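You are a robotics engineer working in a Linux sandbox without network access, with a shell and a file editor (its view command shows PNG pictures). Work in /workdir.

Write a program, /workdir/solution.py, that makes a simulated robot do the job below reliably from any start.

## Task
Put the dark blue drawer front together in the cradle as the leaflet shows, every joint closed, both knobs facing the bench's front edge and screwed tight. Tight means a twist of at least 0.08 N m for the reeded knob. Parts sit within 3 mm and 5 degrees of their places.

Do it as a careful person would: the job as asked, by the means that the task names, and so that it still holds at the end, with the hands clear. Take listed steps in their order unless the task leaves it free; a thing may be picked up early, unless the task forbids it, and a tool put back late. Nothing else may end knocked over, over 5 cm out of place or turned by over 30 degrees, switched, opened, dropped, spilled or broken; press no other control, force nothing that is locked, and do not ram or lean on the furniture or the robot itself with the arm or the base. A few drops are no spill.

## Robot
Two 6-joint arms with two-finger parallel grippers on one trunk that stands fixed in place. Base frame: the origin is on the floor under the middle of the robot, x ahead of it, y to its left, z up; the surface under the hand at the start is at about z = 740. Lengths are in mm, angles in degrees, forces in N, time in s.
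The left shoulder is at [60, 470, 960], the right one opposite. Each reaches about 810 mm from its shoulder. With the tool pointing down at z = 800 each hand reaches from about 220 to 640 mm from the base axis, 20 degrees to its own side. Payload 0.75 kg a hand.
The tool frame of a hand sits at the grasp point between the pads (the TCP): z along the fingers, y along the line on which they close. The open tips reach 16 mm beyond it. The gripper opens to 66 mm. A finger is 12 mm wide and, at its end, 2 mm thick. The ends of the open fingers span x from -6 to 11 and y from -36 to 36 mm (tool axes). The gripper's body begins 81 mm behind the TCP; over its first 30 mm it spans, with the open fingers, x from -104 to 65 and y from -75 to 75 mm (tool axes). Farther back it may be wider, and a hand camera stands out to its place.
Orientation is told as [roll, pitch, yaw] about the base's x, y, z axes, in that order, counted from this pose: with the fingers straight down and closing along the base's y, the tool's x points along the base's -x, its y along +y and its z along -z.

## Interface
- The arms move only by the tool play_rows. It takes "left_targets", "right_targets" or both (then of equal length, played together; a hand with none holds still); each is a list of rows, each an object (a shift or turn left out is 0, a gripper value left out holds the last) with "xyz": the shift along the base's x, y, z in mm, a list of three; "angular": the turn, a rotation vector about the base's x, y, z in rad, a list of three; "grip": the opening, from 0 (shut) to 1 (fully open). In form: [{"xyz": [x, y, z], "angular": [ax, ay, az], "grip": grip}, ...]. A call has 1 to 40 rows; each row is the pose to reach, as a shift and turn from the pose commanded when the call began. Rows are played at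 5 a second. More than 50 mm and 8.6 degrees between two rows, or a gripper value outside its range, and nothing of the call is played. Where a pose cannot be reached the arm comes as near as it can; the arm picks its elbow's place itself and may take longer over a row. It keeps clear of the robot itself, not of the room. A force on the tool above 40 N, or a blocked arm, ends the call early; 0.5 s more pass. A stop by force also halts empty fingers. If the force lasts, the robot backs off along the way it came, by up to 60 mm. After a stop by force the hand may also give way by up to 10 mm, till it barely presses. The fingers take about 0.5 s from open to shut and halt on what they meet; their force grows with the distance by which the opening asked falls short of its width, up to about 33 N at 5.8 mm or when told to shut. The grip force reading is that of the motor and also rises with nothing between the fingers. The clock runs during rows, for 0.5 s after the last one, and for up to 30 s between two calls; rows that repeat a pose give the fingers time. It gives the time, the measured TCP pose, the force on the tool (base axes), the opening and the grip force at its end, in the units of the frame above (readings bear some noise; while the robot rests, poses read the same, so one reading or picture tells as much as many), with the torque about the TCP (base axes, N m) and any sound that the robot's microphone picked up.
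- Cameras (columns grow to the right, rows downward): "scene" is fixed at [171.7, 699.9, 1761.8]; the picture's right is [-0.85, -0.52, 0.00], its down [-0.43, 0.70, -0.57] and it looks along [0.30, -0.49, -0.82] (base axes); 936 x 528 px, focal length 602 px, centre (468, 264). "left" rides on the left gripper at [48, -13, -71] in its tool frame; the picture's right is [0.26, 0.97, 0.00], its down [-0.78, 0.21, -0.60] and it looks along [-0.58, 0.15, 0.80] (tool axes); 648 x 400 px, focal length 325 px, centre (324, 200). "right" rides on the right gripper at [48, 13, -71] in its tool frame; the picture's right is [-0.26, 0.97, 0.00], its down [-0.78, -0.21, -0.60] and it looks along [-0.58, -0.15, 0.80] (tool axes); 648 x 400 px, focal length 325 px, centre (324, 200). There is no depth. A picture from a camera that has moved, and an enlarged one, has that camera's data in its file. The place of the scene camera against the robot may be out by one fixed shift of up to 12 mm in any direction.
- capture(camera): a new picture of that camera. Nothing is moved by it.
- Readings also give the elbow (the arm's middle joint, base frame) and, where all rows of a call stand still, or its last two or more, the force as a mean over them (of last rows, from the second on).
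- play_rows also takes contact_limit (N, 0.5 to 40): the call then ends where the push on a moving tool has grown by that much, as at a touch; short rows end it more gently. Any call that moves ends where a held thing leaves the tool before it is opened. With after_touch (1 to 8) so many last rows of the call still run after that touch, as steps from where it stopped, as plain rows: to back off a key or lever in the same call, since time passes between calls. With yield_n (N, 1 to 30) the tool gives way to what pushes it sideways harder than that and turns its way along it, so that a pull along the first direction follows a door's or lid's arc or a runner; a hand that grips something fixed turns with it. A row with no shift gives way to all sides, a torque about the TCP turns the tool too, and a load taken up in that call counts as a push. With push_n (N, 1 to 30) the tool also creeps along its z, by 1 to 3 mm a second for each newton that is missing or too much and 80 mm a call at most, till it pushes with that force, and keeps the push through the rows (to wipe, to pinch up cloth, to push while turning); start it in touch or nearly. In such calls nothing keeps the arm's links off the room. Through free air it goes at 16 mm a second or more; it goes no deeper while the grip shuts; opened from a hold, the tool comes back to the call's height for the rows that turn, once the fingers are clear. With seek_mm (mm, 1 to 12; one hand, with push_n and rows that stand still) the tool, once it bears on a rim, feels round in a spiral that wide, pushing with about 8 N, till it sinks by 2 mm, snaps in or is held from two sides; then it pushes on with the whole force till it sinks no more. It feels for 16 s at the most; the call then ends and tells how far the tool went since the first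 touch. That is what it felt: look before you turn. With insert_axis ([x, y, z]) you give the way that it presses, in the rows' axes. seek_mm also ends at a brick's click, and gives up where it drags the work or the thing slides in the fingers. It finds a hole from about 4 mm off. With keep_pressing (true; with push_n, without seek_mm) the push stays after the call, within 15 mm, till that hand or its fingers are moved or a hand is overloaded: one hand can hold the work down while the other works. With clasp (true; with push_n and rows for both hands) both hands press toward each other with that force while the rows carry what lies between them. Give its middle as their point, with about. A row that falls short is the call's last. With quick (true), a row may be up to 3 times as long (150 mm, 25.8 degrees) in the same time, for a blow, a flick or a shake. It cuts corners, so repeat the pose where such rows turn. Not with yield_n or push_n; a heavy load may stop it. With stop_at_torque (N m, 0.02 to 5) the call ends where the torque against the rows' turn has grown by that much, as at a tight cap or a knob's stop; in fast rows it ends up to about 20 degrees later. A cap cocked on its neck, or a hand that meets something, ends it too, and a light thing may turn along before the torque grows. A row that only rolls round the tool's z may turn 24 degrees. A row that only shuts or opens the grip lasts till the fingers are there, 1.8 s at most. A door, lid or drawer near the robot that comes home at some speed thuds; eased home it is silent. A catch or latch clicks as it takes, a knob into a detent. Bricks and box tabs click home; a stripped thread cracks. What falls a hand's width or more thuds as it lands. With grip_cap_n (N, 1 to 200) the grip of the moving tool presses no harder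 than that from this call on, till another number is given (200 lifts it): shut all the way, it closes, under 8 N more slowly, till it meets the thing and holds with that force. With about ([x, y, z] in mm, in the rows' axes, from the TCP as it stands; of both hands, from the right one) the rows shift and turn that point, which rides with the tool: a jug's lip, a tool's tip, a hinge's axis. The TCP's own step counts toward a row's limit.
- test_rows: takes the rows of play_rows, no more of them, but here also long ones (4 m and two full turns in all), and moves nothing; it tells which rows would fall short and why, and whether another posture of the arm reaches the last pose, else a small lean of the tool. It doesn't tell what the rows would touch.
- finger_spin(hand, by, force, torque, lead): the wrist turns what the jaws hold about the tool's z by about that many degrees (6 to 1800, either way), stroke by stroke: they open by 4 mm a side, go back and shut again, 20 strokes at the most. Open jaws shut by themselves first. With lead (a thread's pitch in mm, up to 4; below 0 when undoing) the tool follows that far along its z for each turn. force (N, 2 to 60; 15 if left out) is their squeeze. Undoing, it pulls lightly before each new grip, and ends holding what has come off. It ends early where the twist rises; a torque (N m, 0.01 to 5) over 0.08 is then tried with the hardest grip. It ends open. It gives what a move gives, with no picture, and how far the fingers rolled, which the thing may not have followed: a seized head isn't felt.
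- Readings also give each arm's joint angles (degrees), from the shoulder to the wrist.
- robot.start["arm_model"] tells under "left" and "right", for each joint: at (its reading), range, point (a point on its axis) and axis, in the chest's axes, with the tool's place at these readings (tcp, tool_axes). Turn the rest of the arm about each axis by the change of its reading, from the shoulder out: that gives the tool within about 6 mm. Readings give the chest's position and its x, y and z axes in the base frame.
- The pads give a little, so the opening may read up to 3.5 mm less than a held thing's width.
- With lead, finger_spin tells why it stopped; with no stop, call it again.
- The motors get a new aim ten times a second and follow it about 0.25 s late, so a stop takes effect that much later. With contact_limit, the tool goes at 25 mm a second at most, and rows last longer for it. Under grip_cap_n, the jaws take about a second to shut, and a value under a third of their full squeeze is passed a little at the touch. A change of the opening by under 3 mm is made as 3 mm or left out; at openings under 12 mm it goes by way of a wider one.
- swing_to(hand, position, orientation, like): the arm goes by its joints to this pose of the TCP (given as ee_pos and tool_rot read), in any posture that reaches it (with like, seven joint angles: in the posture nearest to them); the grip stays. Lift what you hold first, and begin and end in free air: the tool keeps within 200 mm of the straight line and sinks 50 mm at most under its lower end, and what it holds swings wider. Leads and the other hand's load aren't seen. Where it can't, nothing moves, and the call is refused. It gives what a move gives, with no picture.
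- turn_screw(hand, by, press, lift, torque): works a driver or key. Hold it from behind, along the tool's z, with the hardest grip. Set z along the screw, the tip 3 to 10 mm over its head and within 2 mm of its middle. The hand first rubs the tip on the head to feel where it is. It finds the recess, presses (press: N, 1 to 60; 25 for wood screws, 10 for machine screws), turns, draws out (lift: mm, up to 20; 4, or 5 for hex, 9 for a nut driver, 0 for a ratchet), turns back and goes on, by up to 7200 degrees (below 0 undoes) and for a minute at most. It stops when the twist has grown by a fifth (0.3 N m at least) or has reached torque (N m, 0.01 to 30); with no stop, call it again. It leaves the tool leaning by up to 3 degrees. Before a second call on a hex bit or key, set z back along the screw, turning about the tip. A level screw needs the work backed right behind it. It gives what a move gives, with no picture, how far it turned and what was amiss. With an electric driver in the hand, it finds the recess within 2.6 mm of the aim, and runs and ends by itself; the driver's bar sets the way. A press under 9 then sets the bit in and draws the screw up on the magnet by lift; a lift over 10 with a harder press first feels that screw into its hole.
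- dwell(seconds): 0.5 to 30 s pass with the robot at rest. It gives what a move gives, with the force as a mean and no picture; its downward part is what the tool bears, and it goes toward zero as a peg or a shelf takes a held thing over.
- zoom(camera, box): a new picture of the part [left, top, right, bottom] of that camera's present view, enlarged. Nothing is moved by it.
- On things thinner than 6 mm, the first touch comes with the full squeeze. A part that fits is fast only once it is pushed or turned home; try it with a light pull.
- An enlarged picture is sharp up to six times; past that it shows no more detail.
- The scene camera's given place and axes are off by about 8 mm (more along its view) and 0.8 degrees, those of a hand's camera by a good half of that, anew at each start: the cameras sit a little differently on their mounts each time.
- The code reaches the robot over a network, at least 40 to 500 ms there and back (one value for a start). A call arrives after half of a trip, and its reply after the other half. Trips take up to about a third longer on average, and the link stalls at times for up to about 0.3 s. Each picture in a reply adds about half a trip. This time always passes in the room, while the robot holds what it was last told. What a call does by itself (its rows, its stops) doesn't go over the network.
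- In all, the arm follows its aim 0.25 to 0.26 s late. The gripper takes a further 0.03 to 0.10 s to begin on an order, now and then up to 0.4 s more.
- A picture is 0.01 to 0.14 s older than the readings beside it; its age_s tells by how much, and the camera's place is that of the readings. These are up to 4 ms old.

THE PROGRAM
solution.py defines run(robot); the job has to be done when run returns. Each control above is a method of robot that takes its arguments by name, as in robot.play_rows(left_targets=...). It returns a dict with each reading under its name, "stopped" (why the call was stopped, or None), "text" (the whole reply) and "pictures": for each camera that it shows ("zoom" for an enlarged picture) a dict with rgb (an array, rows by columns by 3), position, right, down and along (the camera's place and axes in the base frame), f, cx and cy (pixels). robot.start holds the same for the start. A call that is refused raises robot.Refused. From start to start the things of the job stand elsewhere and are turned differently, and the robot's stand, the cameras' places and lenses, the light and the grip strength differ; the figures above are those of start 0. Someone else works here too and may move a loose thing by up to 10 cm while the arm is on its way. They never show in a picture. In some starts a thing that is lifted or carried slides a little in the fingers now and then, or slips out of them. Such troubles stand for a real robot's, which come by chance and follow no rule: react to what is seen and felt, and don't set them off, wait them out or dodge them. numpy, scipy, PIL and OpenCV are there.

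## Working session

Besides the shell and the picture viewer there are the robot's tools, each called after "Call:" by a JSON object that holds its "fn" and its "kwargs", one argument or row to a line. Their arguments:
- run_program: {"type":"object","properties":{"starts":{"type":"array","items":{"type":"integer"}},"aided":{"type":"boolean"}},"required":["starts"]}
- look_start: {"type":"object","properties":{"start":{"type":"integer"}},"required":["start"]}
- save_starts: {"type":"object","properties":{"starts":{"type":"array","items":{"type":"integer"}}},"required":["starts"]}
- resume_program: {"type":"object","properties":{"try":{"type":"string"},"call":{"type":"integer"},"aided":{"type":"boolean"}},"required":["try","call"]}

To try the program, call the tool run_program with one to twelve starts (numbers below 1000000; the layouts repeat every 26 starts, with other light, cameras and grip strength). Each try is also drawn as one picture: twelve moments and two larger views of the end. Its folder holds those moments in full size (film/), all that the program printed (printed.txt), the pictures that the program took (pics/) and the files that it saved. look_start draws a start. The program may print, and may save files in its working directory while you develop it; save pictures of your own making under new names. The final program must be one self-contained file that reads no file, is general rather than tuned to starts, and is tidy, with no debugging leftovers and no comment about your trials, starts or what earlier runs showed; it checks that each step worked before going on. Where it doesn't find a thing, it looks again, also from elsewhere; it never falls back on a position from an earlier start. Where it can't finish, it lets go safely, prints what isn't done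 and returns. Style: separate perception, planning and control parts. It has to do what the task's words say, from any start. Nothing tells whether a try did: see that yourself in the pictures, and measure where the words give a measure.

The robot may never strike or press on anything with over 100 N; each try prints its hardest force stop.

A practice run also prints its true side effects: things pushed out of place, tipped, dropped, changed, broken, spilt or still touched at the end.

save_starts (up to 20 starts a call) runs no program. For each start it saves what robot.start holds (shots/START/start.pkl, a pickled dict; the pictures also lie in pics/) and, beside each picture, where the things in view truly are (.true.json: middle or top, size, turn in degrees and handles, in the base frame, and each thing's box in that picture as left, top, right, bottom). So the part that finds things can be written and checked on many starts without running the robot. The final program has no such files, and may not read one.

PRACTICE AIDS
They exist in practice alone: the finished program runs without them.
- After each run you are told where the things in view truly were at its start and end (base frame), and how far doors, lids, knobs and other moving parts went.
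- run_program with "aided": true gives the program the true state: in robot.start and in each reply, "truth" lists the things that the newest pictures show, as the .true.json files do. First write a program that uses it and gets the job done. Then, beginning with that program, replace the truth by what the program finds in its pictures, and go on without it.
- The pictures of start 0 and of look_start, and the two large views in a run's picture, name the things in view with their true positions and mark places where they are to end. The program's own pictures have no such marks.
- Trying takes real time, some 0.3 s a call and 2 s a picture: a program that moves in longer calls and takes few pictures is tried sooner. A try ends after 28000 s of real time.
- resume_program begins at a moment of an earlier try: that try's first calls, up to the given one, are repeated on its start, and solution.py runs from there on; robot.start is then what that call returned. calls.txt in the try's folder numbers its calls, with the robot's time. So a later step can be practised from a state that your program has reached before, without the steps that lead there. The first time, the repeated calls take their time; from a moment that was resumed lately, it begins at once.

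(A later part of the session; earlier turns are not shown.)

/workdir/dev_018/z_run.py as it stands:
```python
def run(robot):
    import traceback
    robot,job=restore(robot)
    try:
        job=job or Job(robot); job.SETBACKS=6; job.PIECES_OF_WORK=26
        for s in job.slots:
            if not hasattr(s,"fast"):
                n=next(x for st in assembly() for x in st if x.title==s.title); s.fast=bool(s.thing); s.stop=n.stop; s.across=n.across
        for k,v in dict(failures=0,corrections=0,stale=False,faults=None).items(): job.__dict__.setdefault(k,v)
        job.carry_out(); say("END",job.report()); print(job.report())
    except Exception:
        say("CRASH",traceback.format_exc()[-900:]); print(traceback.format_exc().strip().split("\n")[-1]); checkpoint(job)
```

```bash
cd /workdir && cat dev/j_skills.py
```

```text
# ======================================================================================
# Control: taking, passing on and fitting parts
# ======================================================================================


class Fitter(Hands):
    """The skills of the job. Each checks its outcome and raises a Setback if that is wrong."""

    PADS = np.array([(0, 0, 12), (0, 0, -12), (0, 12, 0)], float)
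    KNOB_CLEAR, LIGHT_GRIP, FIRM_GRIP = 39.0, 8, 14
    STEADYING_PUSH, LEANING_PUSH, LEAN_BACK = 12.0, 1.0, 16.0
    SNUG_TWIST, LASTING_TWIST, TIGHT_TWIST = 0.1, 0.17, 0.27

    def find(self, cameras, thing, focus=None):
        """Measures where a thing is, from the cameras named; those but the first are enlarged to the focus."""
        self.expect([self.view(camera, focus if k else None) for k, camera in enumerate(cameras)], thing)

    def grasp_of(self, thing):
        return thing.grasp.measured(self.scene.belief.values[thing.name])

    def close_on(self, hand, thing, grasp, cameras):
        """From the end of the grasp's way in: goes in by sight and shuts the fingers."""
        scene = self.scene
        self.find(cameras, thing)
        self.glide(hand, grasp.approach(scene.pose(thing))[1])
        self.find(cameras, thing)
        try:
            tool = grasp.approach(scene.pose(thing))[0]
            self.glide(hand, tool, stride=7)
            self.settle(hand, tool, self.PADS, 1.3, tries=3)
            self.grip(hand, 0)
            if gap(scene.tool(hand), tool)[0] > 7:
                raise Setback(f"the hand doesn't get to the {thing.family}")
            if not grasp.width - 4.2 < scene.opening[hand] < grasp.width + 2.5:
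                raise Lost(thing)
        except Setback:
            self.open_and_leave(hand, grasp, scene.pose(thing))
            raise

    def open_and_leave(self, hand, grasp, T):
        self.grip(hand, grasp.opening)
        tools = grasp.approach(T)
        start = self.scene.tool(hand)
        self.glide(hand, *(shifted(start, tool[:3, 3] - tools[0][:3, 3]) for tool in tools[1:]), stride=8)

    def pick(self, thing, option):
        hand, grasp = option.arm.hand, option.grasp
        self.travel(option.arm, grasp.opening)
        self.close_on(hand, thing, grasp, [hand])
        self.scene.hold(hand, thing, grasp.squared or grasp)
        self.sync()
        self.glide(hand, shifted(self.scene.tool(hand), 45 * EZ), stride=9)
        self.find([hand], thing)

    def pass_on(self, thing, meeting):
        """Hands a part to the other hand."""
        scene, giver, taker, grasp = self.scene, thing.holder, other(thing.holder), meeting.grasp
        self.travel(meeting.arm)
        self.find([giver], thing)
        self.travel(self.arm(taker).reaching(grasp.approach(scene.pose(thing))[2], 6 * DEG), grasp.opening)
        self.close_on(taker, thing, grasp, [taker, giver])
        given, T = self.grasp_of(thing), scene.pose(thing)
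        scene.hold(taker, thing, grasp)
        self.open_and_leave(giver, given, T)
        self.find([taker, giver], thing)

    def lay_down(self, thing, option):
        scene, hand = self.scene, thing.holder
        self.travel(self.arm(hand).reaching(shifted(option.pose @ option.grasp.tool, 45 * EZ), 6 * DEG))
        for height in (8, 0):
            scene.track([self.view(hand)], [thing])
            self.glide(hand, shifted(option.pose @ self.grasp_of(thing).tool, (height - 1) * EZ), stride=8, free=height > 0)
        self.ease(hand)
        grasp = self.grasp_of(thing)
        scene.let_go(thing)
        self.open_and_leave(hand, grasp, scene.pose(thing))
        self.find([hand], thing)

    # Fitting a part into its slot

    def aim(self, slot, thing, lift, nudge=0.0, roll=0.0):
        """The tool's pose with the held part so far from home, shifted by the nudge and turned round the way in."""
        T = slot.socket(self.scene.pose) @ shifted(slot.raised(lift), nudge) @ pose(rot_x(roll))
        return T @ self.grasp_of(thing).tool

    def offsets(self, slot, thing, nudge=0.0):
        """How far the part's leading points are from home: along the way in, and aside from it; and its turn."""
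        T, points = inverse(slot.socket(self.scene.pose)) @ self.scene.pose(thing), slot.leading_points()
        ways = apply(T, points) - apply(slot.offset, points) - nudge
        lifts = -ways @ slot.way
        return lifts, np.linalg.norm(ways + lifts[:, None] * slot.way, axis=1), gap(T, slot.offset)[1]

    def joint_points(self, slot, lift):
        """Points that show the part's leading end and what it goes into."""
        base = self.scene.pose(slot.base.thing)
        return np.vstack([apply(base @ slot.raised(lift + more), slot.leading_points()) for more in (0, 10)])

    def watch(self, hand, slot, grasp, anew=False):
        """Puts the free hand's camera where it sees the joint, or sees it from a new side; returns the cameras to use."""
        arm, base, points = self.arm(hand), self.scene.pose(slot.base.thing), self.joint_points(slot, slot.depth + 6)
        tools = [base @ slot.raised(lift) @ grasp.tool for lift in (0, slot.depth / 2, slot.depth)]
        tools += grasp.approach(base @ slot.offset)[1:]
        tools += [base @ slot.offset @ pose(rot_x(roll)) @ grasp.tool for roll in slot.rolls]
        avoid = [there for tool in tools if (there := arm.reaching(tool, np.pi))]
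        if anew:
            across = 1.6 * unit(points.mean(0) - self.scene.belief.pose(self.scene.camera(other(hand)))[:3, 3])
        elif len(slot.guides) == 3:
            across = EX
        else:
            across = unit(points.mean(0) - (tools[2] @ self.scene.belief.values[hand + " camera"])[:3, 3])
        goal = self.viewpoint(other(hand), points, avoid, across=across)
        if not goal:
            self.park(other(hand))
            return [hand, "scene"]
        self.travel(goal, FULL_OPENING)
        return [hand, other(hand)]

    def line_up(self, slot, thing, entry, nudge, cameras):
        """Brings the part's leading end, by sight, just short of an entry."""
        for attempt in range(6):
            points = apply(self.scene.belief.values[thing.name], slot.leading_points())
            self.settle(thing.holder, self.aim(slot, thing, entry + 3.5, nudge), points, 0.7, slot.way)
            self.find(cameras, thing, self.joint_points(slot, entry))
            lifts, aside, angle = self.offsets(slot, thing, nudge)
            if aside.max() < 0.9 + 0.2 * attempt and angle < (1.5 + 0.3 * attempt) * DEG and lifts.max() < entry + 7:
                return

    def push(self, slot, thing, lift, nudge, force):
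        """Moves the part on to so far from home, and presses there with a force."""
        way = self.scene.pose(slot.base.thing)[:3, :3] @ slot.way
        self.press(thing.holder, self.aim(slot, thing, lift, nudge), force * way)
        return self.offsets(slot, thing)[0]

    def step_in(self, slot, thing, entry, nudge):
        """Takes the part gently a little past an entry."""
        if self.push(slot, thing, entry - 4.5, nudge, 0).max() > entry - 2.5:
            self.push(slot, thing, entry - 4.5, nudge, 3)

    def push_home(self, slot, thing, force):
        """Pushes the part to its stop, harder where it sticks, and presses it there with a force."""
        lift, extra = self.offsets(slot, thing)[0].mean(), 0
        while extra < 15:
            target = max(lift - 16, slot.stop)
            before, lift = lift, self.push(slot, thing, target, 0, extra + force * (target == 0)).mean()
            if lift < slot.stop + 2:
                break
            extra += 5 * (before - lift < 2)

    def draw_back(self, slot, thing, lift):
        """Draws a held part straight back till it is so far from home."""
        way = self.scene.pose(slot.base.thing)[:3, :3] @ slot.way * (self.offsets(slot, thing)[0].min() - lift)
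        self.glide(thing.holder, shifted(self.scene.tool(thing.holder), way), stride=8)

    def look_round(self, slot, thing, entry, cameras):
        """Puts less trust in what is known, and looks at a joint from where the cameras are and from a new side."""
        self.scene.relax(0.3)
        self.find(cameras, thing, self.joint_points(slot, entry))
        cameras[:] = self.watch(thing.holder, slot, self.grasp_of(thing), anew=True)
        self.find(cameras, thing, self.joint_points(slot, entry))

    def enter(self, slot, thing, cameras):
        """Takes a held part as far into its slot as it goes without being turned, and looks after each step."""
        tries, pushes, entry = dict.fromkeys(slot.entries, 0), 0, slot.depth
        while True:
            self.scene.sway()
            self.find(cameras, thing, self.joint_points(slot, entry))
            lift = self.offsets(slot, thing)[0].max()
            entry = max((entry for entry in slot.entries if lift > entry - 1.8), default=0)
            if pushes and lift < slot.stop + 2 + 0.6 * pushes:
                return
            if pushes == 3 or entry and tries[entry] == len(slot.nudges(entry)):
                raise Setback(f"the {slot.title} won't go in")
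            if entry:
                if tries[entry] == 2:
                    self.look_round(slot, thing, entry, cameras)
                nudge = slot.nudges(entry)[tries[entry]]
                tries[entry] += 1
                self.line_up(slot, thing, entry, nudge, cameras)
                self.step_in(slot, thing, entry, nudge)
            else:
                pushes += 1
                self.push_home(slot, thing, 5 * pushes)

    def stand_up(self, slot, thing, cameras):
        """Brings a rail that is home and still held, and the front with it, to where it belongs in the cradle."""
        scene, hand = self.scene, thing.holder
        self.ease(hand)
        for attempt in range(3):
            home = slot.nominal(scene.pose(scene.cradle))
            if abs(apply(inverse(home), scene.pose(thing)[:3, 3])[0]) < 1 + 0.4 * attempt:
                break
            self.settle(hand, home @ self.grasp_of(thing).tool, self.PADS, 0.6, EZ)
            scene.sway()
            self.find(cameras, thing)

    def fit(self, slot, thing, cameras):
        """Brings a part that is held before or in its slot home, and lets go of it."""
        scene, hand = self.scene, thing.holder
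        try:
            self.enter(slot, thing, cameras)
            if slot.kind is KNOB:
                self.glide(hand, *(self.aim(slot, thing, slot.stop, roll=roll) for roll in slot.rolls), stride=25, free=False)
            elif slot.kind is RAIL:
                self.stand_up(slot, thing, cameras)
        except Setback:
            if self.grips(hand):
                self.draw_back(slot, thing, slot.depth + 14)
                raise
            if self.offsets(slot, thing)[0].mean() > min(slot.entries) - 4:
                raise
        grasp, T = self.grasp_of(thing), scene.pose(thing)
        scene.seat(thing, slot.base.thing, inverse(scene.pose(slot.base.thing)) @ slot.socket(scene.pose) @ slot.raised(slot.stop))
        slot.thing = thing
        self.ease(hand)
        self.open_and_leave(hand, grasp, T)
        scene.sway()
        self.find(cameras, thing)
        if slot.kind is not KNOB:
            self.check_home(slot)

    def check_home(self, slot):
        lifts, aside, angle = self.offsets(slot, slot.thing)
        if lifts.mean() > 2.5 or lifts.max() > 4 or aside.max() > 8 or angle > 6 * DEG:
            raise Setback(f"the {slot.title} isn't home")
        self.scene.belief.observe(slot.thing.frame, slot.base.thing.frame, slot.offset, spread((0.3, 1.5, 0.7), (2.5, 0.6, 0.5)))
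        slot.fast = True

    def insert(self, slot, thing, put):
        """Takes a held part to its slot and puts it in."""
        hand = thing.holder
        self.scene.turn(thing, inverse(put.turn))
        self.travel(put.arm)
        self.find([hand], thing)
        self.glide(hand, self.aim(slot, thing, slot.depth + 12))
        self.fit(slot, thing, self.watch(hand, slot, self.grasp_of(thing)))

    def reseat(self, slot):
        """Takes hold of a part that doesn't sit right in its slot, and brings it home."""
        thing = slot.thing
        option = Planner(self.space(), thing, slot).regrasp()
        if not option:
            raise Setback(f"the {slot.title} is out of reach")
        hand = option.arm.hand
        self.travel(option.arm, option.grasp.opening)
        cameras = self.watch(hand, slot, option.grasp)
        self.close_on(hand, thing, option.grasp, cameras)
        self.scene.hold(hand, thing, option.grasp)
        slot.thing = None
        self.sync()
        self.fit(slot, thing, cameras)

    # Screwing a knob tight

    def centre_on(self, hand, slot):
        """Measures a knob on its stud and puts the open fingers round it; returns how far it is from home."""
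        scene, knob = self.scene, slot.thing
        self.grip(hand, self.KNOB_CLEAR)
        scene.sway()
        scene.belief.loosen(knob.name, spread((0, 0.7, 0.7), (1, 0.3, 0.3)))
        self.find([hand], knob)
        axes = axes_from(scene.pose(slot.base.thing)[:3, 0], scene.tool(hand)[:3, 1])
        self.settle(hand, pose(axes, apply(scene.pose(knob), -KNOB_GRIP * EX)), self.PADS, 0.9)
        return self.offsets(slot, knob)[0].mean()

    def twist(self, hand, moves, squeeze):
        torque = self.arms.twist(hand, moves, squeeze)
        self.sync()
        return torque

    def run_down(self, hand, start, end, strokes):
        """Turns a knob by some light strokes while the hand stays centred; returns their number, and if it got stiff."""
        centre = self.scene.tool(hand)[:3, 3]
        for count in range(1, strokes + 1):
            torque = self.twist(hand, [(self.KNOB_CLEAR, start), (0, end)], self.LIGHT_GRIP)
            stiff = torque > self.SNUG_TWIST or self.scene.opening[hand] < 20
            if stiff or np.linalg.norm(self.scene.tool(hand)[:3, 3] - centre) > 2.5:
                break
        return count, stiff

    def feel_home(self, hand, start, end):
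        """Turns a knob by one stroke in short pieces; True as soon as it gets stiff."""
        self.twist(hand, [(self.KNOB_CLEAR, start), (0, start)], self.FIRM_GRIP)
        for angle in np.linspace(start, end, int(abs(end - start) / (22 * DEG)) + 2)[1:]:
            before = self.scene.tool(hand)[:3, 3]
            torque = self.twist(hand, [(0, angle)], self.FIRM_GRIP)
            jump = np.linalg.norm(self.scene.tool(hand)[:3, 3] - before)
            if torque > self.SNUG_TWIST + 0.02 or jump > 1.8 or self.scene.opening[hand] < KNOB_WIDTH - 4:
                return True
        return False

    def pull_tight(self, hand, start):
        """Turns a knob on by small steps with the hardest grip; True once it bears a twist that shows it tight."""
        torques = []
        self.twist(hand, [(self.KNOB_CLEAR, start)], HARDEST_GRIP)
        for angle in np.arange(1, 10) * 1.1 * DEG:
            torques.append(self.twist(hand, [(0, start + SIDE[hand] * angle)], HARDEST_GRIP))
            if self.scene.opening[hand] < KNOB_WIDTH - 6 or len(torques) > 3 and max(torques[-2:]) < self.SNUG_TWIST:
                return False
            if len(torques) > 1 and torques[-2] > self.SNUG_TWIST and torques[-1] > self.TIGHT_TWIST:
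                return True
        return np.mean(torques[-5:]) > self.LASTING_TWIST

    def screw(self, hand, slot):
        """Screws the knob that the hand is at down its stud and tight."""
        strokes, stiff, lift = 0, False, self.centre_on(hand, slot)
        start, end = self.space().stroke(self.arm(hand))
        lead = PITCH * max(abs(end - start) / (2 * np.pi), 0.1)
        while strokes * lead < 3 * THREAD:
            if lift < 2.5 and (stiff or lift < 0.7) and self.pull_tight(hand, start):
                slot.fast = True
                return
            if lift > THREAD - 0.3:
                self.grip(hand, 0)
                self.glide(hand, self.scene.tool(hand) @ pose(None, (lift - THREAD + 2) * EZ), free=False)
            free = min(int((lift - 1.5) / lead), 5)
            count, stiff = self.run_down(hand, start, end, free) if free > 0 else (1, self.feel_home(hand, start, end))
            strokes, lift = strokes + count, self.centre_on(hand, slot)
        raise Setback(f"the {slot.title} doesn't get tight")

    def steady(self, option, rail, cameras):
        """Takes hold of the top rail, stands the front upright and holds it down."""
        scene, hand = self.scene, option.arm.hand
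        self.travel(option.arm, option.grasp.opening)
        scene.sway()
        self.close_on(hand, rail.thing, option.grasp, cameras)
        self.steadying = hand
        target = tool = rail.nominal(scene.pose(scene.cradle)) @ option.grasp.tool
        self.settle(hand, tool, self.PADS, 0.8, EZ)
        for _ in range(3):
            self.press(hand, target, -self.STEADYING_PUSH * EZ)
            miss = (scene.tool(hand) - tool)[:3, 3] * (1, 1, 0)
            if np.linalg.norm(miss) < 1.2:
                break
            target = shifted(target, -miss)
        scene.sway()

    def release(self, option, rail):
        """Takes the steadying hand off the top rail, and leaves the front upright.

        One finger leans the front back, so that its foot slides up to the front cheeks, and lets it down gently.
        """
        hand, grasp, home = option.arm.hand, option.grasp, rail.nominal(self.scene.pose(self.scene.cradle))
        self.steadying = None
        try:
            self.ease(hand)
            self.grip(hand, grasp.opening)
            self.press(hand, shifted(home @ grasp.tool, self.LEAN_BACK * EX), self.LEANING_PUSH * EX, stride=3)
            self.glide(hand, home @ grasp.tool, stride=2)
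        finally:
            self.open_and_leave(hand, grasp, home)
        self.scene.sway()

    def straighten(self, rail):
        """Stands the front upright by the middle of its top rail."""
        holder = cheapest(rail_hold(self.space(), rail.thing, hand, self.room.middle) for hand in SIDE)
        if not holder:
            raise Setback(f"the {rail.title} is out of reach")
        try:
            self.steady(holder, rail, [holder.arm.hand, other(holder.arm.hand)])
        finally:
            if self.steadying:
                self.release(holder, rail)

    def tighten(self, slot, rail):
        """Screws a knob tight that sits on its stud, while the other hand steadies the front if it can."""
        scene, knob = self.scene, slot.thing
        turner, holder = screwing(self.space(), slot, rail.thing, scene.pose(scene.cradle))
        if not turner:
            raise Setback(f"the {slot.title} is out of reach")
        hand = turner.arm.hand
        self.travel(turner.arm, self.KNOB_CLEAR)
        try:
            if holder:
                self.steady(holder, rail, [other(hand), hand])
                if np.abs(self.arm(hand).q - turner.arm.q).max() > 5 * DEG:
                    self.travel(turner.arm, self.KNOB_CLEAR)
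            self.find([hand], knob)
            self.glide(hand, turner.grasp.approach(scene.pose(slot.base.thing) @ slot.raised(THREAD))[1])
            try:
                self.screw(hand, slot)
            finally:
                T = scene.pose(knob)
                self.open_and_leave(hand, turner.grasp.measured(inverse(scene.tool(hand)) @ T), T)
        finally:
            if self.steadying:
                self.release(holder, rail)
```

```bash
cd /workdir && cat dev/k_job.py dev/z_run.py && cat exp/probe_reach.py
```

```text
# ======================================================================================
# Control: the job
# ======================================================================================


class Job(Fitter):
    """Follows the leaflet's steps."""

    PIECES_OF_WORK, SETBACKS, CORRECTIONS = 70, 16, 3

    def __init__(self, robot):
        super().__init__(robot)
        self.steps = assembly()
        self.slots, self.top = [slot for step in self.steps[1:] for slot in step], self.steps[-2][0]
        self.failures = self.reseatings = self.straightenings = 0
        self.stale, self.faults, self.moved = False, [], set()
        for hand in SIDE:
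            self.scene.place_camera(hand, self.scene.view(hand, robot.start["pictures"][hand]))

    def take_stock(self):
        """Finds every thing's place, and which way round it lies."""
        if self.stale or self.scene.missing():
            self.stale = False
            self.survey()
        self.identify()

    def strike_out(self):
        """Opens the slots again whose parts are gone from them."""
        self.steps[0][0].thing = self.scene.cradle
        for slot in self.slots:
            if slot.thing not in self.scene.things:
                slot.thing, slot.fast = None, False

    def move_aside(self, thing, slot=None):
        """Lays a held part down where it can be taken for a slot, or else where it is out of the way."""
        space, cradle = self.space(), self.scene.pose(self.scene.cradle)
        if not slot:
            space = built(space, [slot for slot in self.slots if slot.kind is not KNOB], cradle)
        option = Planner(space, thing, slot).resting_place(thing.holder, self.grasp_of(thing), self.is_bare)
        if not option:
            raise Setback(f"there is no room to lay the {thing.family} down")
        self.moved.add(thing)
        self.lay_down(thing, option)

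    def clear_away(self, things):
        """Moves the first of some loose parts that can be taken out of the way; False if none can."""
        for thing in things:
            option = Planner(self.space(), thing).best_pick()
            if option:
                self.pick(thing, option)
                self.move_aside(thing)
                return True
        return False

    def fill(self, slots):
        """Fills one of some slots, unless a part first has to be moved away that they would shut in."""
        scene, space, kind = self.scene, self.space(), slots[0].kind
        trapped = [thing for thing in scene.loose()
                   if thing not in self.moved and shut_in(space, thing, slots, scene.pose(scene.cradle))]
        parts = [thing for thing in trapped if thing.kind is kind][:1]
        stuck = [thing for thing in trapped if thing not in parts]
        if self.clear_away(stuck):
            return
        parts = parts or [thing for thing in scene.loose() if thing.kind is kind]
        options = [Option(option.cost, option.arm, option.grasp, slot=slot, thing=thing)
                   for slot, thing in itertools.product(slots, parts)
                   if (option := Planner(space, thing, slot).best_pick())]
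        choice = cheapest(options)
        if stuck or not choice:
            if self.clear_away(part for thing in stuck or parts for part in obstacles(space, thing)):
                return
        if not choice:
            raise Setback(f"no part for the {slots[0].title} can be taken")
        self.pick(choice.thing, choice)
        self.deliver(choice.thing, sorted(slots, key=lambda slot: slot is not choice.slot))

    def deliver(self, thing, slots):
        """Puts a held part into one of some slots, if need be by the other hand, or else lays it down."""
        slots = [slot for slot in slots if slot.kind is thing.kind and not slot.thing]
        for _ in range(2):
            planners = [Planner(self.space(), thing, slot) for slot in slots]
            for planner in planners:
                put = planner.put(thing.holder, self.grasp_of(thing), STRETCH)
                if put:
                    return self.insert(planner.slot, thing, put)
            meeting = next(filter(None, (planner.handover(thing.holder, self.grasp_of(thing)) for planner in planners)), None)
            if not meeting:
                break
            self.pass_on(thing, meeting)
        self.move_aside(thing, *slots[:1])

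    def next_slots(self):
        """The slots of the first step that aren't done."""
        return next(filter(None, ([slot for slot in step if not slot.fast] for step in self.steps[1:])), [])

    def inspect(self):
        """Looks at the front from both ends; returns the slots that gape, those out of place, and its top's lean in mm."""
        scene, slots = self.scene, [slot for slot in self.slots if slot.thing]
        cradle = scene.pose(scene.cradle)
        for hand, s in SIDE.items():
            points = apply(cradle, list(itertools.product([-12], (-60 * s, -180 * s), (35, 120, 200))))
            goal = self.viewpoint(hand, points, facing=unit((-1, -1.2 * s, 0.7)), nearest=220)
            self.travel(goal, FULL_OPENING) if goal else self.park(hand)
        scene.sway()
        for slot in slots:
            scene.belief.loosen(slot.thing.name, spread(0.4, 0.6))
        self.expect([self.view(hand) for hand in SIDE], self.top.thing)
        cradle, gaping, astray = scene.pose(scene.cradle), [], []
        for slot in slots:
            distance, angle = gap(scene.pose(slot.thing), slot.nominal(cradle))
            if slot.kind is RAIL and self.offsets(slot, slot.thing)[0].max() > 2.2:
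                gaping.append(slot)
            if distance > (3 if slot.kind is RAIL else 4) or angle > 5 * DEG:
                astray.append(slot)
        return gaping, astray, abs(apply(inverse(cradle), scene.pose(self.top.thing)[:3, 3])[0])

    def check_front(self):
        """Inspects the front, and corrects what can be corrected; it is then inspected again."""
        gaping, astray, lean = self.inspect()
        if gaping and self.reseatings < self.CORRECTIONS:
            self.reseatings += 1
            self.top.fast = False
        elif (astray or lean > 2) and not self.next_slots() and self.straightenings < self.CORRECTIONS:
            self.straightenings += 1
            self.straighten(self.top)
        else:
            self.faults = gaping + astray

    def advance(self):
        """Does the next piece of work; returns whether there is none left."""
        self.strike_out()
        for hand in SIDE:
            if self.scene.held(hand):
                self.deliver(self.scene.held(hand), self.next_slots() if self.failures < 3 else [])
                return False
        slots = self.next_slots()
        slack = next((slot for slot in slots if slot.thing), None)
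        if self.stale or self.scene.missing() or self.scene.identify():
            self.take_stock()
        elif self.faults is None and self.top.fast:
            self.check_front()
        elif slack and slack.kind is KNOB:
            self.faults = None
            self.tighten(slack, self.top)
        elif slack:
            self.reseat(slack)
        elif slots:
            self.fill(slots)
        else:
            return True
        return False

    def recover(self, trouble):
        """Forgets what has turned out to be wrong; after two failures in a row, all is looked over again."""
        print(f"Setback: {trouble}")
        self.failures += 1
        self.stale = self.failures > 1
        for hand in filter(self.scene.held, SIDE):
            self.grip(hand, 0)
            if not self.grips(hand):
                self.scene.remove(self.scene.held(hand))
        if isinstance(trouble, Lost) and trouble.thing in self.scene.loose():
            self.scene.remove(trouble.thing)
        self.sync()

    def attempt(self, work):
        """Does some work and returns its result, or None after a setback."""
        try:
            return work()
        except (Setback, self.robot.Refused, np.linalg.LinAlgError) as trouble:
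            self.recover(trouble)
            return None

    def carry_out(self):
        setbacks = 0
        for _ in range(self.PIECES_OF_WORK):
            finished = self.attempt(self.advance)
            if finished is None:
                setbacks += 1
            else:
                self.failures = 0
            if finished or setbacks == self.SETBACKS:
                break
        for thing in filter(None, map(self.scene.held, SIDE)):
            self.attempt(lambda: self.move_aside(thing))
        for hand in 2 * list(SIDE):
            self.attempt(lambda: self.park(hand))

    def report(self):
        undone = [slot.title for slot in self.slots if not slot.fast or slot in (self.faults or [])]
        if undone:
            return "Not done: " + ", ".join(undone)
        return "The drawer front is done." if self.faults is not None else "Not done: the last check"


def run(robot):
    job = Job(robot)
    job.carry_out()
    print(job.report())
def run(robot):
    import traceback
    robot,job=restore(robot)
    try:
        job=upgrade(job or Job(robot)); job.SETBACKS=7; job.PIECES_OF_WORK=36
        job.carry_out(); say("END",job.report()); print(job.report())
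    except Exception:
        say("CRASH",traceback.format_exc()[-900:]); print(traceback.format_exc().strip().split("\n")[-1]); checkpoint(job)


def run(robot):
    import re
    np.set_printoptions(precision=0, suppress=True, linewidth=200)
    H = Hands(robot); H.room = Room(H.room.middle, pose(None, (3000, 0, 0)))
    for h in SIDE: H.park(h)
    out = open("reach.txt", "w")
    for hand in SIDE:
        arm, space = H.arm(hand), H.space(); n = 0
        while n < 350:
            q = RANDOM.uniform(USUAL_LOW, USUAL_HIGH); q[0] = RANDOM.uniform(-60, 110) * DEG
            c = space.clearance(arm.at(q))
            if (c < IN_TRANSIT - 10).any(): continue
            if space._share_free(arm, arm.q, q, IN_TRANSIT - 12) < 1: continue
            n += 1
            path = [arm.q + (q - arm.q) * k / 38 for k in range(1, 39)]
            rows = [H.arms._row(hand, H.arms.drives[hand].command(p, np.zeros(6)), None) for p in path]
            try: t = robot.test_rows(**{hand + "_targets": rows})["text"]
            except robot.Refused as e: t = "REFUSED " + str(e)
            m = re.search(r"\(row (\d+): ([^;]*); (short[^;)]*)", t)
            k = int(m.group(1)) - 1 if m else 37
            print(hand, "BAD" if m else "ok", (path[k] / DEG).tolist(), "|", m.group(2) + " " + m.group(3) if m else t[:60], file=out, flush=True)
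```

```bash
cd /workdir && cat dev/a_geom.py && cat dev/y_debug.py
```

```text
"""Puts a frame-and-panel drawer front together in its cradle and screws both knobs on.

The file has five parts: geometry, the models of things and robot, perception, planning and
control. Lengths are in mm and angles in radians; a pose is a 4 x 4 matrix.
"""
import os

os.environ.setdefault("OPENBLAS_NUM_THREADS", "1")

import functools
import itertools

import cv2
import numpy as np
from scipy.spatial import ConvexHull
from scipy.spatial.distance import cdist

cv2.setNumThreads(1)

# ======================================================================================
# Geometry
# ======================================================================================

DEG = np.pi / 180
EX, EY, EZ = np.eye(3)


def unit(v):
    v = np.asarray(v, float)
    return v / np.linalg.norm(v, axis=-1, keepdims=True)


def cross(a, b):
    a, b = np.asarray(a), np.asarray(b)
    i, j = [1, 2, 0], [2, 0, 1]
    return a[..., i] * b[..., j] - a[..., j] * b[..., i]


def rot_x(a):
    c, s = np.cos(a), np.sin(a)
    return np.array([[1, 0, 0], [0, c, -s], [0, s, c]])


def rot_y(a):
    c, s = np.cos(a), np.sin(a)
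    return np.array([[c, 0, s], [0, 1, 0], [-s, 0, c]])


def rot_z(a):
    c, s = np.cos(a), np.sin(a)
    return np.array([[c, -s, 0], [s, c, 0], [0, 0, 1]])


def rotation(vector):
    return cv2.Rodrigues(np.array(vector, float))[0]


def rotation_vector(R):
    if np.trace(R) < -0.9:
        return cv2.Rodrigues(np.array(R))[0].ravel()
    v = np.array([R[2, 1] - R[1, 2], R[0, 2] - R[2, 0], R[1, 0] - R[0, 1]]) / 2
    sine = np.linalg.norm(v)
    return v if sine < 1e-9 else v * np.arctan2(sine, (np.trace(R) - 1) / 2) / sine


def pose(R=None, p=(0, 0, 0)):
    T = np.eye(4)
    if R is not None:
        T[:3, :3] = R
    T[:3, 3] = p
    return T


def inverse(T):
    return pose(T[:3, :3].T, -T[:3, :3].T @ T[:3, 3])


def apply(T, points):
    return np.asarray(points) @ T[:3, :3].T + T[:3, 3]


def shifted(T, by):
    """The pose T, shifted along the axes that it is given in."""
    return pose(T[:3, :3], T[:3, 3] + by)


def axes_from(z, y):
    """The rotation with this z axis whose y axis is nearest to y."""
    z = unit(z)
    x = unit(cross(y, z))
    return np.array([x, cross(z, x), z]).T


def gap(A, B):
    """The distance and the angle between two poses."""
    cosine = (np.trace(A[:3, :3].T @ B[:3, :3]) - 1) / 2
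    return np.linalg.norm(A[:3, 3] - B[:3, 3]), np.arccos(np.clip(cosine, -1, 1))


def blend(A, B, t):
    turn = rotation(t * rotation_vector(B[:3, :3] @ A[:3, :3].T))
    return pose(turn @ A[:3, :3], A[:3, 3] + t * (B[:3, 3] - A[:3, 3]))


def best_fit(points, targets, weights):
    """The rigid move that brings some points nearest to their targets."""
    a, b = (np.average(p, 0, weights) for p in (points, targets))
    U, _, V = np.linalg.svd(((targets - b).T * weights) @ (points - a))
    R = U @ np.diag([1, 1, np.linalg.det(U @ V)]) @ V
    return pose(R, b - R @ a)


def twists(T):
    """Columns: the twists (turn, shift of the origin) of turning about and shifting along T's axes."""
    R, p = T[:3, :3], T[:3, 3]
    J = np.zeros((6, 6))
    J[:3, :3] = J[3:, 3:] = R
    J[3:, :3] = cross(p, R.T).T
    return J


class Solid:
    """A convex body: the hull of some points, with the material that it shows."""

    def __init__(self, points, material, creases=()):
        self.points, self.material = np.asarray(points, float), material
        hull = ConvexHull(self.points)
        _, first, face = np.unique(np.round(hull.equations, 5) + 0.0, axis=0, return_index=True,
                                   return_inverse=True)
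        face = face.ravel()
        self.planes = hull.equations[first]
        self.edges = np.array([(*np.delete(corners, k), face[t], face[other])
                               for t, corners in enumerate(hull.simplices)
                               for k, other in enumerate(hull.neighbors[t]) if face[t] < face[other]])
        self.creases = creases
        self.centre = (self.points.min(0) + self.points.max(0)) / 2
        self.radius = np.linalg.norm(self.points - self.centre, axis=1).max()


def box(size, centre=(0, 0, 0), material=None, bevel=0.0):
    """A box with bevelled edges; its creases run along the middles of the bevels."""
    half, centre = np.array(size) / 2, np.array(centre, float)
    signs = np.array(list(itertools.product((-1, 1), repeat=3)))
    if not bevel:
        return Solid(signs * half + centre, material)
    points = np.vstack([signs * (half - bevel * (1 - axis)) for axis in np.eye(3)]) + centre
    creases = []
    for (a, b, c), s, t in itertools.product(((EX, EY, EZ), (EY, EZ, EX), (EZ, EX, EY)), (-1, 1), (-1, 1)):
        middle = centre + (s * b + t * c) * (half - bevel / 2)
        reach = a * (half - bevel)
        creases.append((middle - reach, middle + reach, s * b, t * c))
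    return Solid(points, material, creases)


def turned(profile, material, sides=24, rims=()):
    """A body of revolution from (radius, height) pairs, with its top toward -x; the pairs numbered in rims are creases."""
    def ring(radius, height, phase):
        a = (np.arange(sides) + phase) * 2 * np.pi / sides
        return np.c_[np.full(sides, -height), radius * np.cos(a), radius * np.sin(a)]

    slopes = unit(np.diff([*profile, (0, profile[-1][1])], axis=0))
    creases = [crease for k in rims for crease in zip(ring(*profile[k], 0), ring(*profile[k], 1),
                                                      *(ring(up, -out, 0.5) for out, up in slopes[k - 1:k + 1]))]
    return Solid(np.vstack([ring(*pair, 0) for pair in profile]), material, creases)


class Shape:
    """Solids that move together. The first `sharp` of them are exact enough to be measured by."""

    def __init__(self, solids, sharp=None):
        self.solids = solids
        self.points = np.vstack([s.points for s in solids])
        rows = []
        for k, s in enumerate(solids[:sharp]):
            for i, j, a, b in s.edges:
                rows.append(np.r_[s.points[i], s.points[j], s.planes[a, :3], s.planes[b, :3], k, 0])
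            rows += [np.r_[np.concatenate(crease), k, 1] for crease in s.creases]
        rows = np.array(rows).reshape(-1, 14)
        self.starts, self.ends, self.normal_a, self.normal_b = np.split(rows[:, :12], 4, axis=1)
        self.owner, self.is_crease = rows[:, 12].astype(int), rows[:, 13] > 0
        self.glossy = solids[0].material == PAINT


# ======================================================================================
# Models: the robot
# ======================================================================================

SIDE = {"left": -1, "right": 1}
UPPER_ARM, ELBOW_OFFSET, FOREARM, HAND_LENGTH = 305.85, 11.23 * DEG, 300.0, 199.7
TOOL_DOWN = np.diag([-1.0, 1.0, -1.0])
FULL_OPENING, HARDEST_GRIP = 66.0, 200


def other(hand):
    return "left" if hand == "right" else "right"


def shoulder(hand):
    return np.array([60.0, -470.0 * SIDE[hand], 960.0])


class Posture:
    """An arm at the joint angles q: its elbow, wrist, tool pose and joint axes."""

    def __init__(self, hand, q):
        s = SIDE[hand]
        heading = rot_z(s * q[0])
        upper = heading @ rot_y(q[1] + ELBOW_OFFSET)
        fore = heading @ rot_y(q[1] + q[2])
        rolled = fore @ rot_z(s * q[3])
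        tool = rolled @ rot_y(q[4]) @ rot_z(s * q[5])
        self.hand, self.q, self.shoulder = hand, q, shoulder(hand)
        self.elbow = self.shoulder + UPPER_ARM * upper[:, 2]
        self.wrist = self.elbow + FOREARM * fore[:, 2]
        self.tool = pose(tool, self.wrist + HAND_LENGTH * tool[:, 2])
        self.upper_frame, self.fore_frame = pose(upper, self.shoulder), pose(rolled, self.elbow)
        self.axes = np.array([s * EZ, heading[:, 1], heading[:, 1], s * fore[:, 2], rolled[:, 1], s * tool[:, 2]])
        self.pivots = np.array([self.shoulder, self.shoulder, self.elbow, self.wrist, self.wrist, self.wrist])

    def twists(self):
        return np.hstack([self.axes, cross(self.pivots, self.axes)]).T

    def weight_torques(self, load=0.0, load_at=(0, 0, 0)):
        """What the arm's weight and a load (kg, at a point in tool axes) ask of each joint, in N m."""
        masses = ((0.8, (self.shoulder + self.elbow) / 2, 2),
                  (0.75, 0.45 * self.elbow + 0.55 * self.wrist, 3),
                  (0.75, apply(self.tool, (-8, 0, -120)), 6),
                  (load, apply(self.tool, load_at), 6))
        torques = np.zeros(6)
        for mass, centre, joints in masses:
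            torques[:joints] -= 9.81e-3 * mass * cross(self.axes, centre - self.pivots)[:joints, 2]
        return torques


def joint_angles(hand, tool):
    """The joint angles for a tool pose, elbow up and wrist unflipped; None if it is too far."""
    s = SIDE[hand]
    w = tool[:3, 3] - HAND_LENGTH * tool[:3, 2] - shoulder(hand)
    d = np.sqrt(w @ w)
    if not 60 < d < UPPER_ARM + FOREARM - 0.01:
        return None
    heading = np.arctan2(w[1], w[0])
    lift = (np.arctan2(np.hypot(w[0], w[1]), w[2]) - ELBOW_OFFSET
            - np.arccos((UPPER_ARM ** 2 + d * d - FOREARM ** 2) / (2 * UPPER_ARM * d)))
    bend = np.arccos((d * d - UPPER_ARM ** 2 - FOREARM ** 2) / (2 * UPPER_ARM * FOREARM)) + ELBOW_OFFSET
    M = (rot_z(heading) @ rot_y(lift + bend)).T @ tool[:3, :3]
    return np.array([s * heading, lift, bend, s * np.arctan2(M[1, 2], M[0, 2]),
                     np.arccos(min(1.0, max(-1.0, M[2, 2]))), s * np.arctan2(M[2, 1], -M[2, 0])])


def tool_reading(reply, hand):
    roll, pitch, yaw = np.array(reply[hand + "_tool_rot"]) * DEG
    return pose(rot_z(yaw) @ rot_y(pitch) @ rot_x(roll) @ TOOL_DOWN, reply[hand + "_ee_pos"])


def camera_reading(picture):
    return pose(axes_from(picture["along"], picture["down"]), picture["position"])


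def nominal_mount(hand):
    """Where the hand's camera should sit in tool axes."""
    s = SIDE[hand]
    return pose(axes_from((-0.5761, -0.1529 * s, 0.803), (-0.7761, -0.206 * s, -0.596)), (47.8, 13.0 * s, -71.0))



# ---- development only ----
import glob, io, pickle, re, sys, time
np.set_printoptions(precision=1, suppress=True, linewidth=220)
G = globals()
def _registry():
    R = {}
    for k, v in G.items():
        if isinstance(v, type) and v.__module__ == G["__name__"]: R["c:" + k] = v
        elif isinstance(v, Kind): R["k:" + k] = v; R["s:" + k] = v.shape
        elif isinstance(v, Shape): R["h:" + k] = v
    for k, v in FINGERS.items(): R[f"f:{k}"] = v
    R["robot"] = G.get("ROBOT_NOW", R)
    return R
def dumps(obj):
    ids = {id(v): k for k, v in _registry().items()}
    f = io.BytesIO(); p = pickle.Pickler(f); p.persistent_id = lambda o: ids.get(id(o)); p.dump(obj); return f.getvalue()
def loads(b):
    R = _registry(); u = pickle.Unpickler(io.BytesIO(b)); u.persistent_load = R.__getitem__; return u.load()
class Counting:
    def __init__(self, robot):
        self._r, self.start, self.Refused, self.n, self.last = robot, robot.start, robot.Refused, 0, robot.start; self.time = robot.start['time']
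    def __getattr__(self, name):
        def call(**kw):
            self.n += 1; self.last = r = getattr(self._r, name)(**kw); self.time = r.get('time', self.time)
            if "truth" in r:
                tt = r["truth"]; TRUTH["raw"] = tt
                if name in ("capture", "zoom"): TRUTH["now"] = (TRUTH.get("now", []) if TRUTH.get("n") == self.n - 1 else []) + [x for x in tt if "centre" in x]; TRUTH["n"] = self.n
            if r.get("stopped") or name in ("finger_spin",) or re.search("sound|hear|crack|click|thud", r["text"]): say("  !", name, r.get("stopped"), "|", " ".join(l for l in r["text"].split("\n") if not re.match(r"(left|right|time|chest)", l))[:420])
            return r
        return call
def say(*a):
    r = G.get("ROBOT_NOW")
    if not r: return print(*a)
    with open("log.txt", "a") as f: print("[%d %.0f]" % (r.n, r.time), *a, file=f)
def overlay(rgb, E, gam=0.7):
    im = np.ascontiguousarray((255 * (rgb / 255.) ** gam).astype(np.uint8))
    for e in E:
        t = e.misfit(np.zeros_like(e.pixels), np.full(len(e.pixels), 1.5))[1] if hasattr(e, "offsets") else np.ones(len(e.pixels))
        for u, n, tt, f in zip(e.pixels, e.normal, t, e.firm):
            c = ((0, 255, 0) if f else (0, 220, 255)) if tt > 0.2 else (255, 0, 0)
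            tn = np.array([n[1], -n[0]]) * 2
            cv2.line(im, tuple((16 * (u - tn)).astype(int).tolist()), tuple((16 * (u + tn)).astype(int).tolist()), c, 1, cv2.LINE_AA, 4)
    return im
def wrap(cls, name):
    def deco(f):
        old = getattr(cls, name); setattr(cls, name, lambda *a, **k: f(old, *a, **k))
    return deco
@wrap(Scene, "view")
def _(old, self, camera, raw, *a, **k):
    v = old(self, camera, raw, *a, **k); v.picture.rgb = raw["rgb"]; v.picture.info = {k: x for k, x in raw.items() if k != "rgb"}
    v.picture.call = G["ROBOT_NOW"].n if "ROBOT_NOW" in G else 0
    return v
def draw(scene, views):
    ims = []
    for v in views:
        f = Fit(scene.belief, [v.with_bodies(scene.bodies())], [t.frame for t in scene.things]); f._sample()
        for e in f.edges: e.search(4, 9)
        im = overlay(v.picture.rgb, f.edges); ims.append(cv2.resize(im, None, fx=400 / im.shape[0], fy=400 / im.shape[0], interpolation=cv2.INTER_AREA))
    return np.hstack(ims)
def stash(tag, scene, views, extra=None):
    keep = [(v.picture.rgb, v.picture.channels) for v in views]
    for v in views: v.picture.rgb = v.picture.channels = None
    open(f"{tag}.pkl", "wb").write(dumps((scene, views, extra)))
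    for v, k in zip(views, keep): v.picture.rgb, v.picture.channels = k
def describe(scene):
    return " ".join("%s%s" % (t.kind.name[:2] + t.name.split()[1], scene.pose(t)[:3, 3].round().astype(int)) for t in scene.things)
SUP = []
@wrap(Scene, "fit")
def _(old, self, views, things, *a):
    f = old(self, views, things, *a); c = sum(f.counts.values(), np.zeros(2)); SUP.append("%d/%d" % tuple(c)); return f
TRUTH = {}
def errs(scene, watched):
    tr = TRUTH.get("now")
    if not tr: return ""
    def err(t):
        c = apply(scene.pose(t), (t.kind.probes.min(0) + t.kind.probes.max(0)) / 2)
        m = min(tr, key=lambda x: np.linalg.norm(np.array(x["centre"]) - c)); return c - m["centre"]
    ref = [t for t in scene.things if t.placed and t.kind is RAIL][:1]
    return "ERR " + " ".join(str(err(t) - (err(ref[0]) if ref and t is not ref[0] else 0)) for t in watched)
@wrap(Scene, "track")
def _(old, self, views, watched):
    if "ROBOT_NOW" not in G: return old(self, views, watched)
    n = G["ROBOT_NOW"].n; stash(f"look{n:04d}", self, views, watched); before = {t: self.pose(t) for t in self.things}; held = {t: self.belief.values[t.name] for t in watched}
    SUP.clear(); r = old(self, views, watched)
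    cv2.imwrite(f"look{n:04d}.jpg", draw(self, views)[..., ::-1])
    gone = [t.name for t in before if t not in self.things]
    say("    look", " ".join("%s d%.1f/%.1f" % (t.name, gap(held[t], self.belief.values[t.name])[0], gap(held[t], self.belief.values[t.name])[1] / DEG) for t in watched), " ".join(SUP), "LOST" * bool(r), "GONE %s" % gone if gone else "", errs(self, watched))
    return r
@wrap(Scene, "survey")
def _(old, self, views):
    if "ROBOT_NOW" not in G: return old(self, views)
    n = G["ROBOT_NOW"].n; stash(f"survey{n:04d}", self, views); t0 = time.process_time()
    r = old(self, views); say("survey tied", len(r), "of", len(views), describe(self), self.missing(), "%.0fs" % (time.process_time() - t0))
    return r
def checkpoint(job):
    r = G["ROBOT_NOW"]
    if "time" not in r.last: r.dwell(seconds=0.5)
    say("checkpoint"); open("state%04d_t%.2f.pkl" % (r.n, r.last["time"]), "wb").write(dumps(job))
def restore(robot):
    """The job as it was saved at the moment that this run resumes."""
    G["ROBOT_NOW"] = r = Counting(robot)
    if robot.start["time"] > 0:
        start = os.getcwd().split("start")[-1].split("_")[0]
        f = sorted(glob.glob("/workdir/runs/*start%s*/state*_t%.2f.pkl" % (start, robot.start["time"])))[-1]
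        r.n = int(f.split("state")[-1][:4]); print("resumed", f)
        return r, loads(open(f, "rb").read())
    return r, None
def gd(g): return 'w%d at%s z%s x%s'%(g.width,g.tool[:3,3].round(),g.tool[:3,2].round(1),g.tool[:3,0].round(1))
@wrap(Fitter,"pick")
def _(old,self,thing,o):
    say("PICK",thing.name,o.arm.hand,gd(o.grasp),"cost %.1f"%o.cost,"q",(o.arm.q/DEG).round(),getattr(o,'slot',None) and o.slot.title); old(self,thing,o); say("  held",gd(self.grasp_of(thing)),"width",self.scene.opening[o.arm.hand])
@wrap(Fitter,"pass_on")
def _(old,self,thing,o):
    say("PASS",thing.name,gd(o.grasp),"cost %.1f"%o.cost,o.pose[:3,3]); old(self,thing,o); say("  held",gd(self.grasp_of(thing)),"width",self.scene.opening[thing.holder])
@wrap(Fitter,"lay_down")
def _(old,self,thing,o):
    say("LAY",thing.name,o.pose[:3,3],"cost %.1f"%o.cost); old(self,thing,o)
@wrap(Fitter,"insert")
def _(old,self,slot,thing,o):
    say("INSERT",slot.title,thing.holder,"cost %.1f"%o.cost,"q",(o.arm.q/DEG).round()); return old(self,slot,thing,o)
@wrap(Fitter,"offsets")
def _(old,self,slot,thing,*a):
    r=old(self,slot,thing,*a); K=slot.socket(self.scene.pose); T=inverse(K)@self.scene.pose(thing); B=inverse(self.scene.pose(self.scene.cradle))@K
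    say("    lift %.1f..%.1f aside %.1f"%(r[0].min(),r[0].max(),r[1].max()),(T[:3,3]-slot.offset[:3,3]),"rot",rotation_vector(T[:3,:3]@slot.offset[:3,:3].T)/DEG,"lean %.1f"%(np.arcsin(B[0,2])/DEG),"F",np.array(self.arms.reply[thing.holder+"_ft_force"]).round() if thing.holder else ""); return r
@wrap(Fitter,"step_in")
def _(old,self,slot,thing,entry,nudge):
    say("  STEP",slot.title,entry,nudge); return old(self,slot,thing,entry,nudge)
@wrap(Fitter,"push_home")
def _(old,self,slot,thing,force):
    say("  PUSH",slot.title,force); return old(self,slot,thing,force)
@wrap(Fitter,"twist")
def _(old,self,hand,moves,sq):
    r=old(self,hand,moves,sq); say("  twist",[(o,round(a/DEG)) for o,a in moves],sq,"%.2f"%r,self.scene.opening[hand],self.arms.reply[hand+"_ee_pos"]); return r
@wrap(Fitter,"pull_tight")
def _(old,self,*a):
    r=old(self,*a); say("TIGHT",r); return r
@wrap(Fitter,"reseat")
def _(old,self,slot):
    say("RESEAT",slot.title); return old(self,slot)
@wrap(Fitter,"tighten")
def _(old,self,slot,rail):
    say("TIGHTEN",slot.title); return old(self,slot,rail)
@wrap(Fitter,"steady")
def _(old,self,o,rail,cams):
    say("STEADY",o.arm.hand,gd(o.grasp),"cost %.1f"%o.cost); old(self,o,rail,cams); S=self.scene; h=o.arm.hand
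    say("  steady miss",(S.tool(h)-rail.nominal(S.pose(S.cradle))@o.grasp.tool)[:3,3],"F",self.arms.reply[h+"_ft_force"])
@wrap(Job,"inspect")
def _(old,self):
    r=old(self); c=self.scene.pose(self.scene.cradle)
    say("INSPECT",[s.title for s in r[0]],[s.title for s in r[1]],"%.1f"%r[2]," ".join(str((inverse(c)@self.scene.pose(s.thing))[:3,3]-s.nominal(np.eye(4))[:3,3]) for s in self.slots if s.thing))
    say("  TRUE",sorted({(x["name"].split()[-1][:2],*map(int,x["centre"])) for x in TRUTH.get("now",[]) if x["name"]!="leaflet"})); return r
@wrap(Job,"advance")
def _(old,self):
    if self.scene.things: checkpoint(self)
    return old(self)
@wrap(Job,"recover")
def _(old,self,trouble):
    import traceback
    say("SETBACK",repr(trouble)[:110],[f.name for f in traceback.extract_tb(trouble.__traceback__) if f.name not in ("<lambda>","_")][2:]); return old(self,trouble)
@wrap(Fitter,"centre_on")
def _(old,self,hand,slot):
    r=old(self,hand,slot); S=self.scene; say("  knob lift %.1f at"%r,apply(inverse(slot.nominal(S.pose(S.cradle))),S.pose(slot.thing)[:3,3]),"true",sorted({(x["name"].split()[-1][:2],*map(int,x["centre"])) for x in TRUTH.get("now",[]) if x["name"].split()[-1] in ("panel","knob","rail")}),"F other",self.arms.reply[other(hand)+"_ft_force"]); return r
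@wrap(Hands,"settle")
def _(old,self,hand,tool,points,tol,*a,**k):
    ms=[]; g=self.glide
    def gl(h,t): ms.append((self.scene.tool(hand)-tool)[:3,3]); g(h,t)
    self.glide=gl
    try: old(self,hand,tool,points,tol,*a,**k)
    finally: del self.glide
    if len(ms)>2: say("    settle",*ms,(self.scene.tool(hand)-tool)[:3,3],"F",np.array(self.arms.reply[hand+"_ft_force"]).round())
def upgrade(job):
    """Brings a job that was saved by older code up to date."""
    if not hasattr(job,"top"):
        new=assembly()
        for a,b in zip(sum(job.steps,[]),sum(new,[])): b.thing,b.fast=a.thing,getattr(a,"fast",bool(a.thing))
        job.steps=new; job.slots=[s for st in new[1:] for s in st]; job.top=new[-2][0]; job.faults=[]; job.moved=set(); job.steadying=None
        for t in job.scene.things:
            if t.grasp: t.grasp.planned=True
    for k,v in dict(failures=0,reseatings=0,straightenings=0,stale=False).items(): job.__dict__.setdefault(k,v)
    job.scene.__dict__.setdefault("fallen",set())
    if not hasattr(job,"room"):
        job.room=Room(job.middle); job.leaflet=None
        if job.back is not None: job.room.back=job.back
    return job
```

```bash
cd /workdir && cat exp/off.py | head -40; grep BAD runs/024_start0/reach.txt | awk -F'|' '{print $2}' | sed 's/short.*//' | sort | uniq -c; grep BAD runs/024_start0/reach.txt | head -5
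```

```text
import os,sys,pickle,json,time,glob
for f in sorted(glob.glob('/workdir/'+os.environ.get('DEV','dev')+'/[a-y]_*.py')): exec(compile(open(f).read(),f,'exec'))
np.set_printoptions(precision=2,suppress=True,linewidth=190)
def overlay_k(rgb,E,shift=None,k=1,gam=0.7):
    im=cv2.resize((255*(rgb/255.)**gam).astype(np.uint8),None,fx=k,fy=k,interpolation=cv2.INTER_CUBIC)
    for e in E:
        sh=np.zeros_like(e.pixels) if shift is None else shift
        if hasattr(e,'offsets'): w,t=e.misfit(sh,np.full(len(sh),1.5))
        else: t=np.ones(len(sh))
        for u,n,tt,f in zip(e.pixels+sh,e.normal,t,e.firm):
            c=((0,255,0) if f else (0,220,255)) if tt>0.2 else (255,0,0)
            a=((u+0.5)*k-0.5); tn=np.array([n[1],-n[0]])*2*k
            cv2.line(im,tuple((16*(a-tn)).astype(int).tolist()),tuple((16*(a+tn)).astype(int).tolist()),c,1,cv2.LINE_AA,4)
    return im
def sheet(ims,cols,path='/tmp/a.png'):
    h=max(i.shape[0] for i in ims); w=max(i.shape[1] for i in ims)
    W=np.zeros((h*((len(ims)+cols-1)//cols),w*cols,3),np.uint8)
    for k,i in enumerate(ims): W[k//cols*h:k//cols*h+i.shape[0],k%cols*w:k%cols*w+i.shape[1]]=i
    cv2.imwrite(path,W[...,::-1])
def truth(s):
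    th={}
    for f in glob.glob(f'/workdir/shots/{s%26}/pics/*.true.json'):
        for t in json.load(open(f))['things']: th[(t['name'],tuple(t['centre']))]=t
    return [t for t in th.values() if t['name']!='leaflet']
def compare(S,s):
    tr=truth(s); o=[]
    for t in S.things:
        T=S.pose(t); c=apply(T,(t.kind.probes.min(0)+t.kind.probes.max(0))/2)
        if t.family=='cradle': o.append('cradle %s %.1f'%(T[:2,3].round(1),np.degrees(np.arctan2(T[1,0],T[0,0])))); continue
        m=min(tr,key=lambda x:np.linalg.norm(x['centre']-c)); o.append('%s/%s%s'%(t.family[:2],m['name'].split()[-1][:2],(c-m['centre']).round(0).astype(int)))
    return ' '.join(o)
def readq(r): return {h:joint_angles(h,tool_reading(r,h)) for h in SIDE},{h:r[h+'_grip_width'] for h in SIDE}

def load(path):
    """scene, views, extra of a stashed look or survey"""
    S,V,X=loads(open(path,'rb').read()); S.__dict__.setdefault('fallen',set()); d=os.path.dirname(path)
    calls=[int(l.split()[0]) for l in open(d+'/calls.txt') if 'capture' in l or 'zoom' in l]
    files=dict(zip(calls[::-1],sorted(glob.glob(d+'/pics/*.png'),key=lambda f:int(os.path.basename(f).split('_')[0]))[::-1]))
    for v in V:
        f=[files[v.picture.call]]
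      2  joint 2 at its end (1 is at the shoulder) 
      1  joint 3 at its end (1 is at the shoulder) 
     13  joint 4 at its end (1 is at the shoulder) 
     14  joint 5 at its end (1 is at the shoulder) 
     18  joint 6 at its end (1 is at the shoulder) 
     33  the arm can't take that pose from this posture 
     52  the arm is stretched 
     38  the arm would meet the robot's body 
left BAD [-39.95050581883441, -12.897937034054612, 146.31273316386884, 75.84529386087304, 35.4866658473212, 86.98780387449462] | joint 6 at its end (1 is at the shoulder) short by 4.0 mm and 44.0 degrees
left BAD [69.37605082386648, -68.5037879926269, 136.9918008521275, 103.16980206947592, 97.17349659012973, -76.14840942241423] | joint 5 at its end (1 is at the shoulder) short by 26.0 mm and 343.0 degrees
left BAD [67.7671439962752, -79.50253161189546, 129.78268457047704, 3.3749106466010983, 98.32935192795394, -116.75766674788308] | the arm would meet the robot's body short by 5.0 mm and 257.0 degrees
left BAD [2.7303971002552885, -48.988180851229096, 86.60390109268378, 100.97568800842907, 74.63225652722954, 147.51710843399826] | the arm can't take that pose from this posture short by 8.0 mm and 2.0 degrees
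left BAD [34.92033041906001, -27.32312745215658, 134.60484490255902, -109.33719034124206, 61.245230191517685, -95.04234324328483] | the arm can't take that pose from this posture short by 2.0 mm and 43.0 degrees
```

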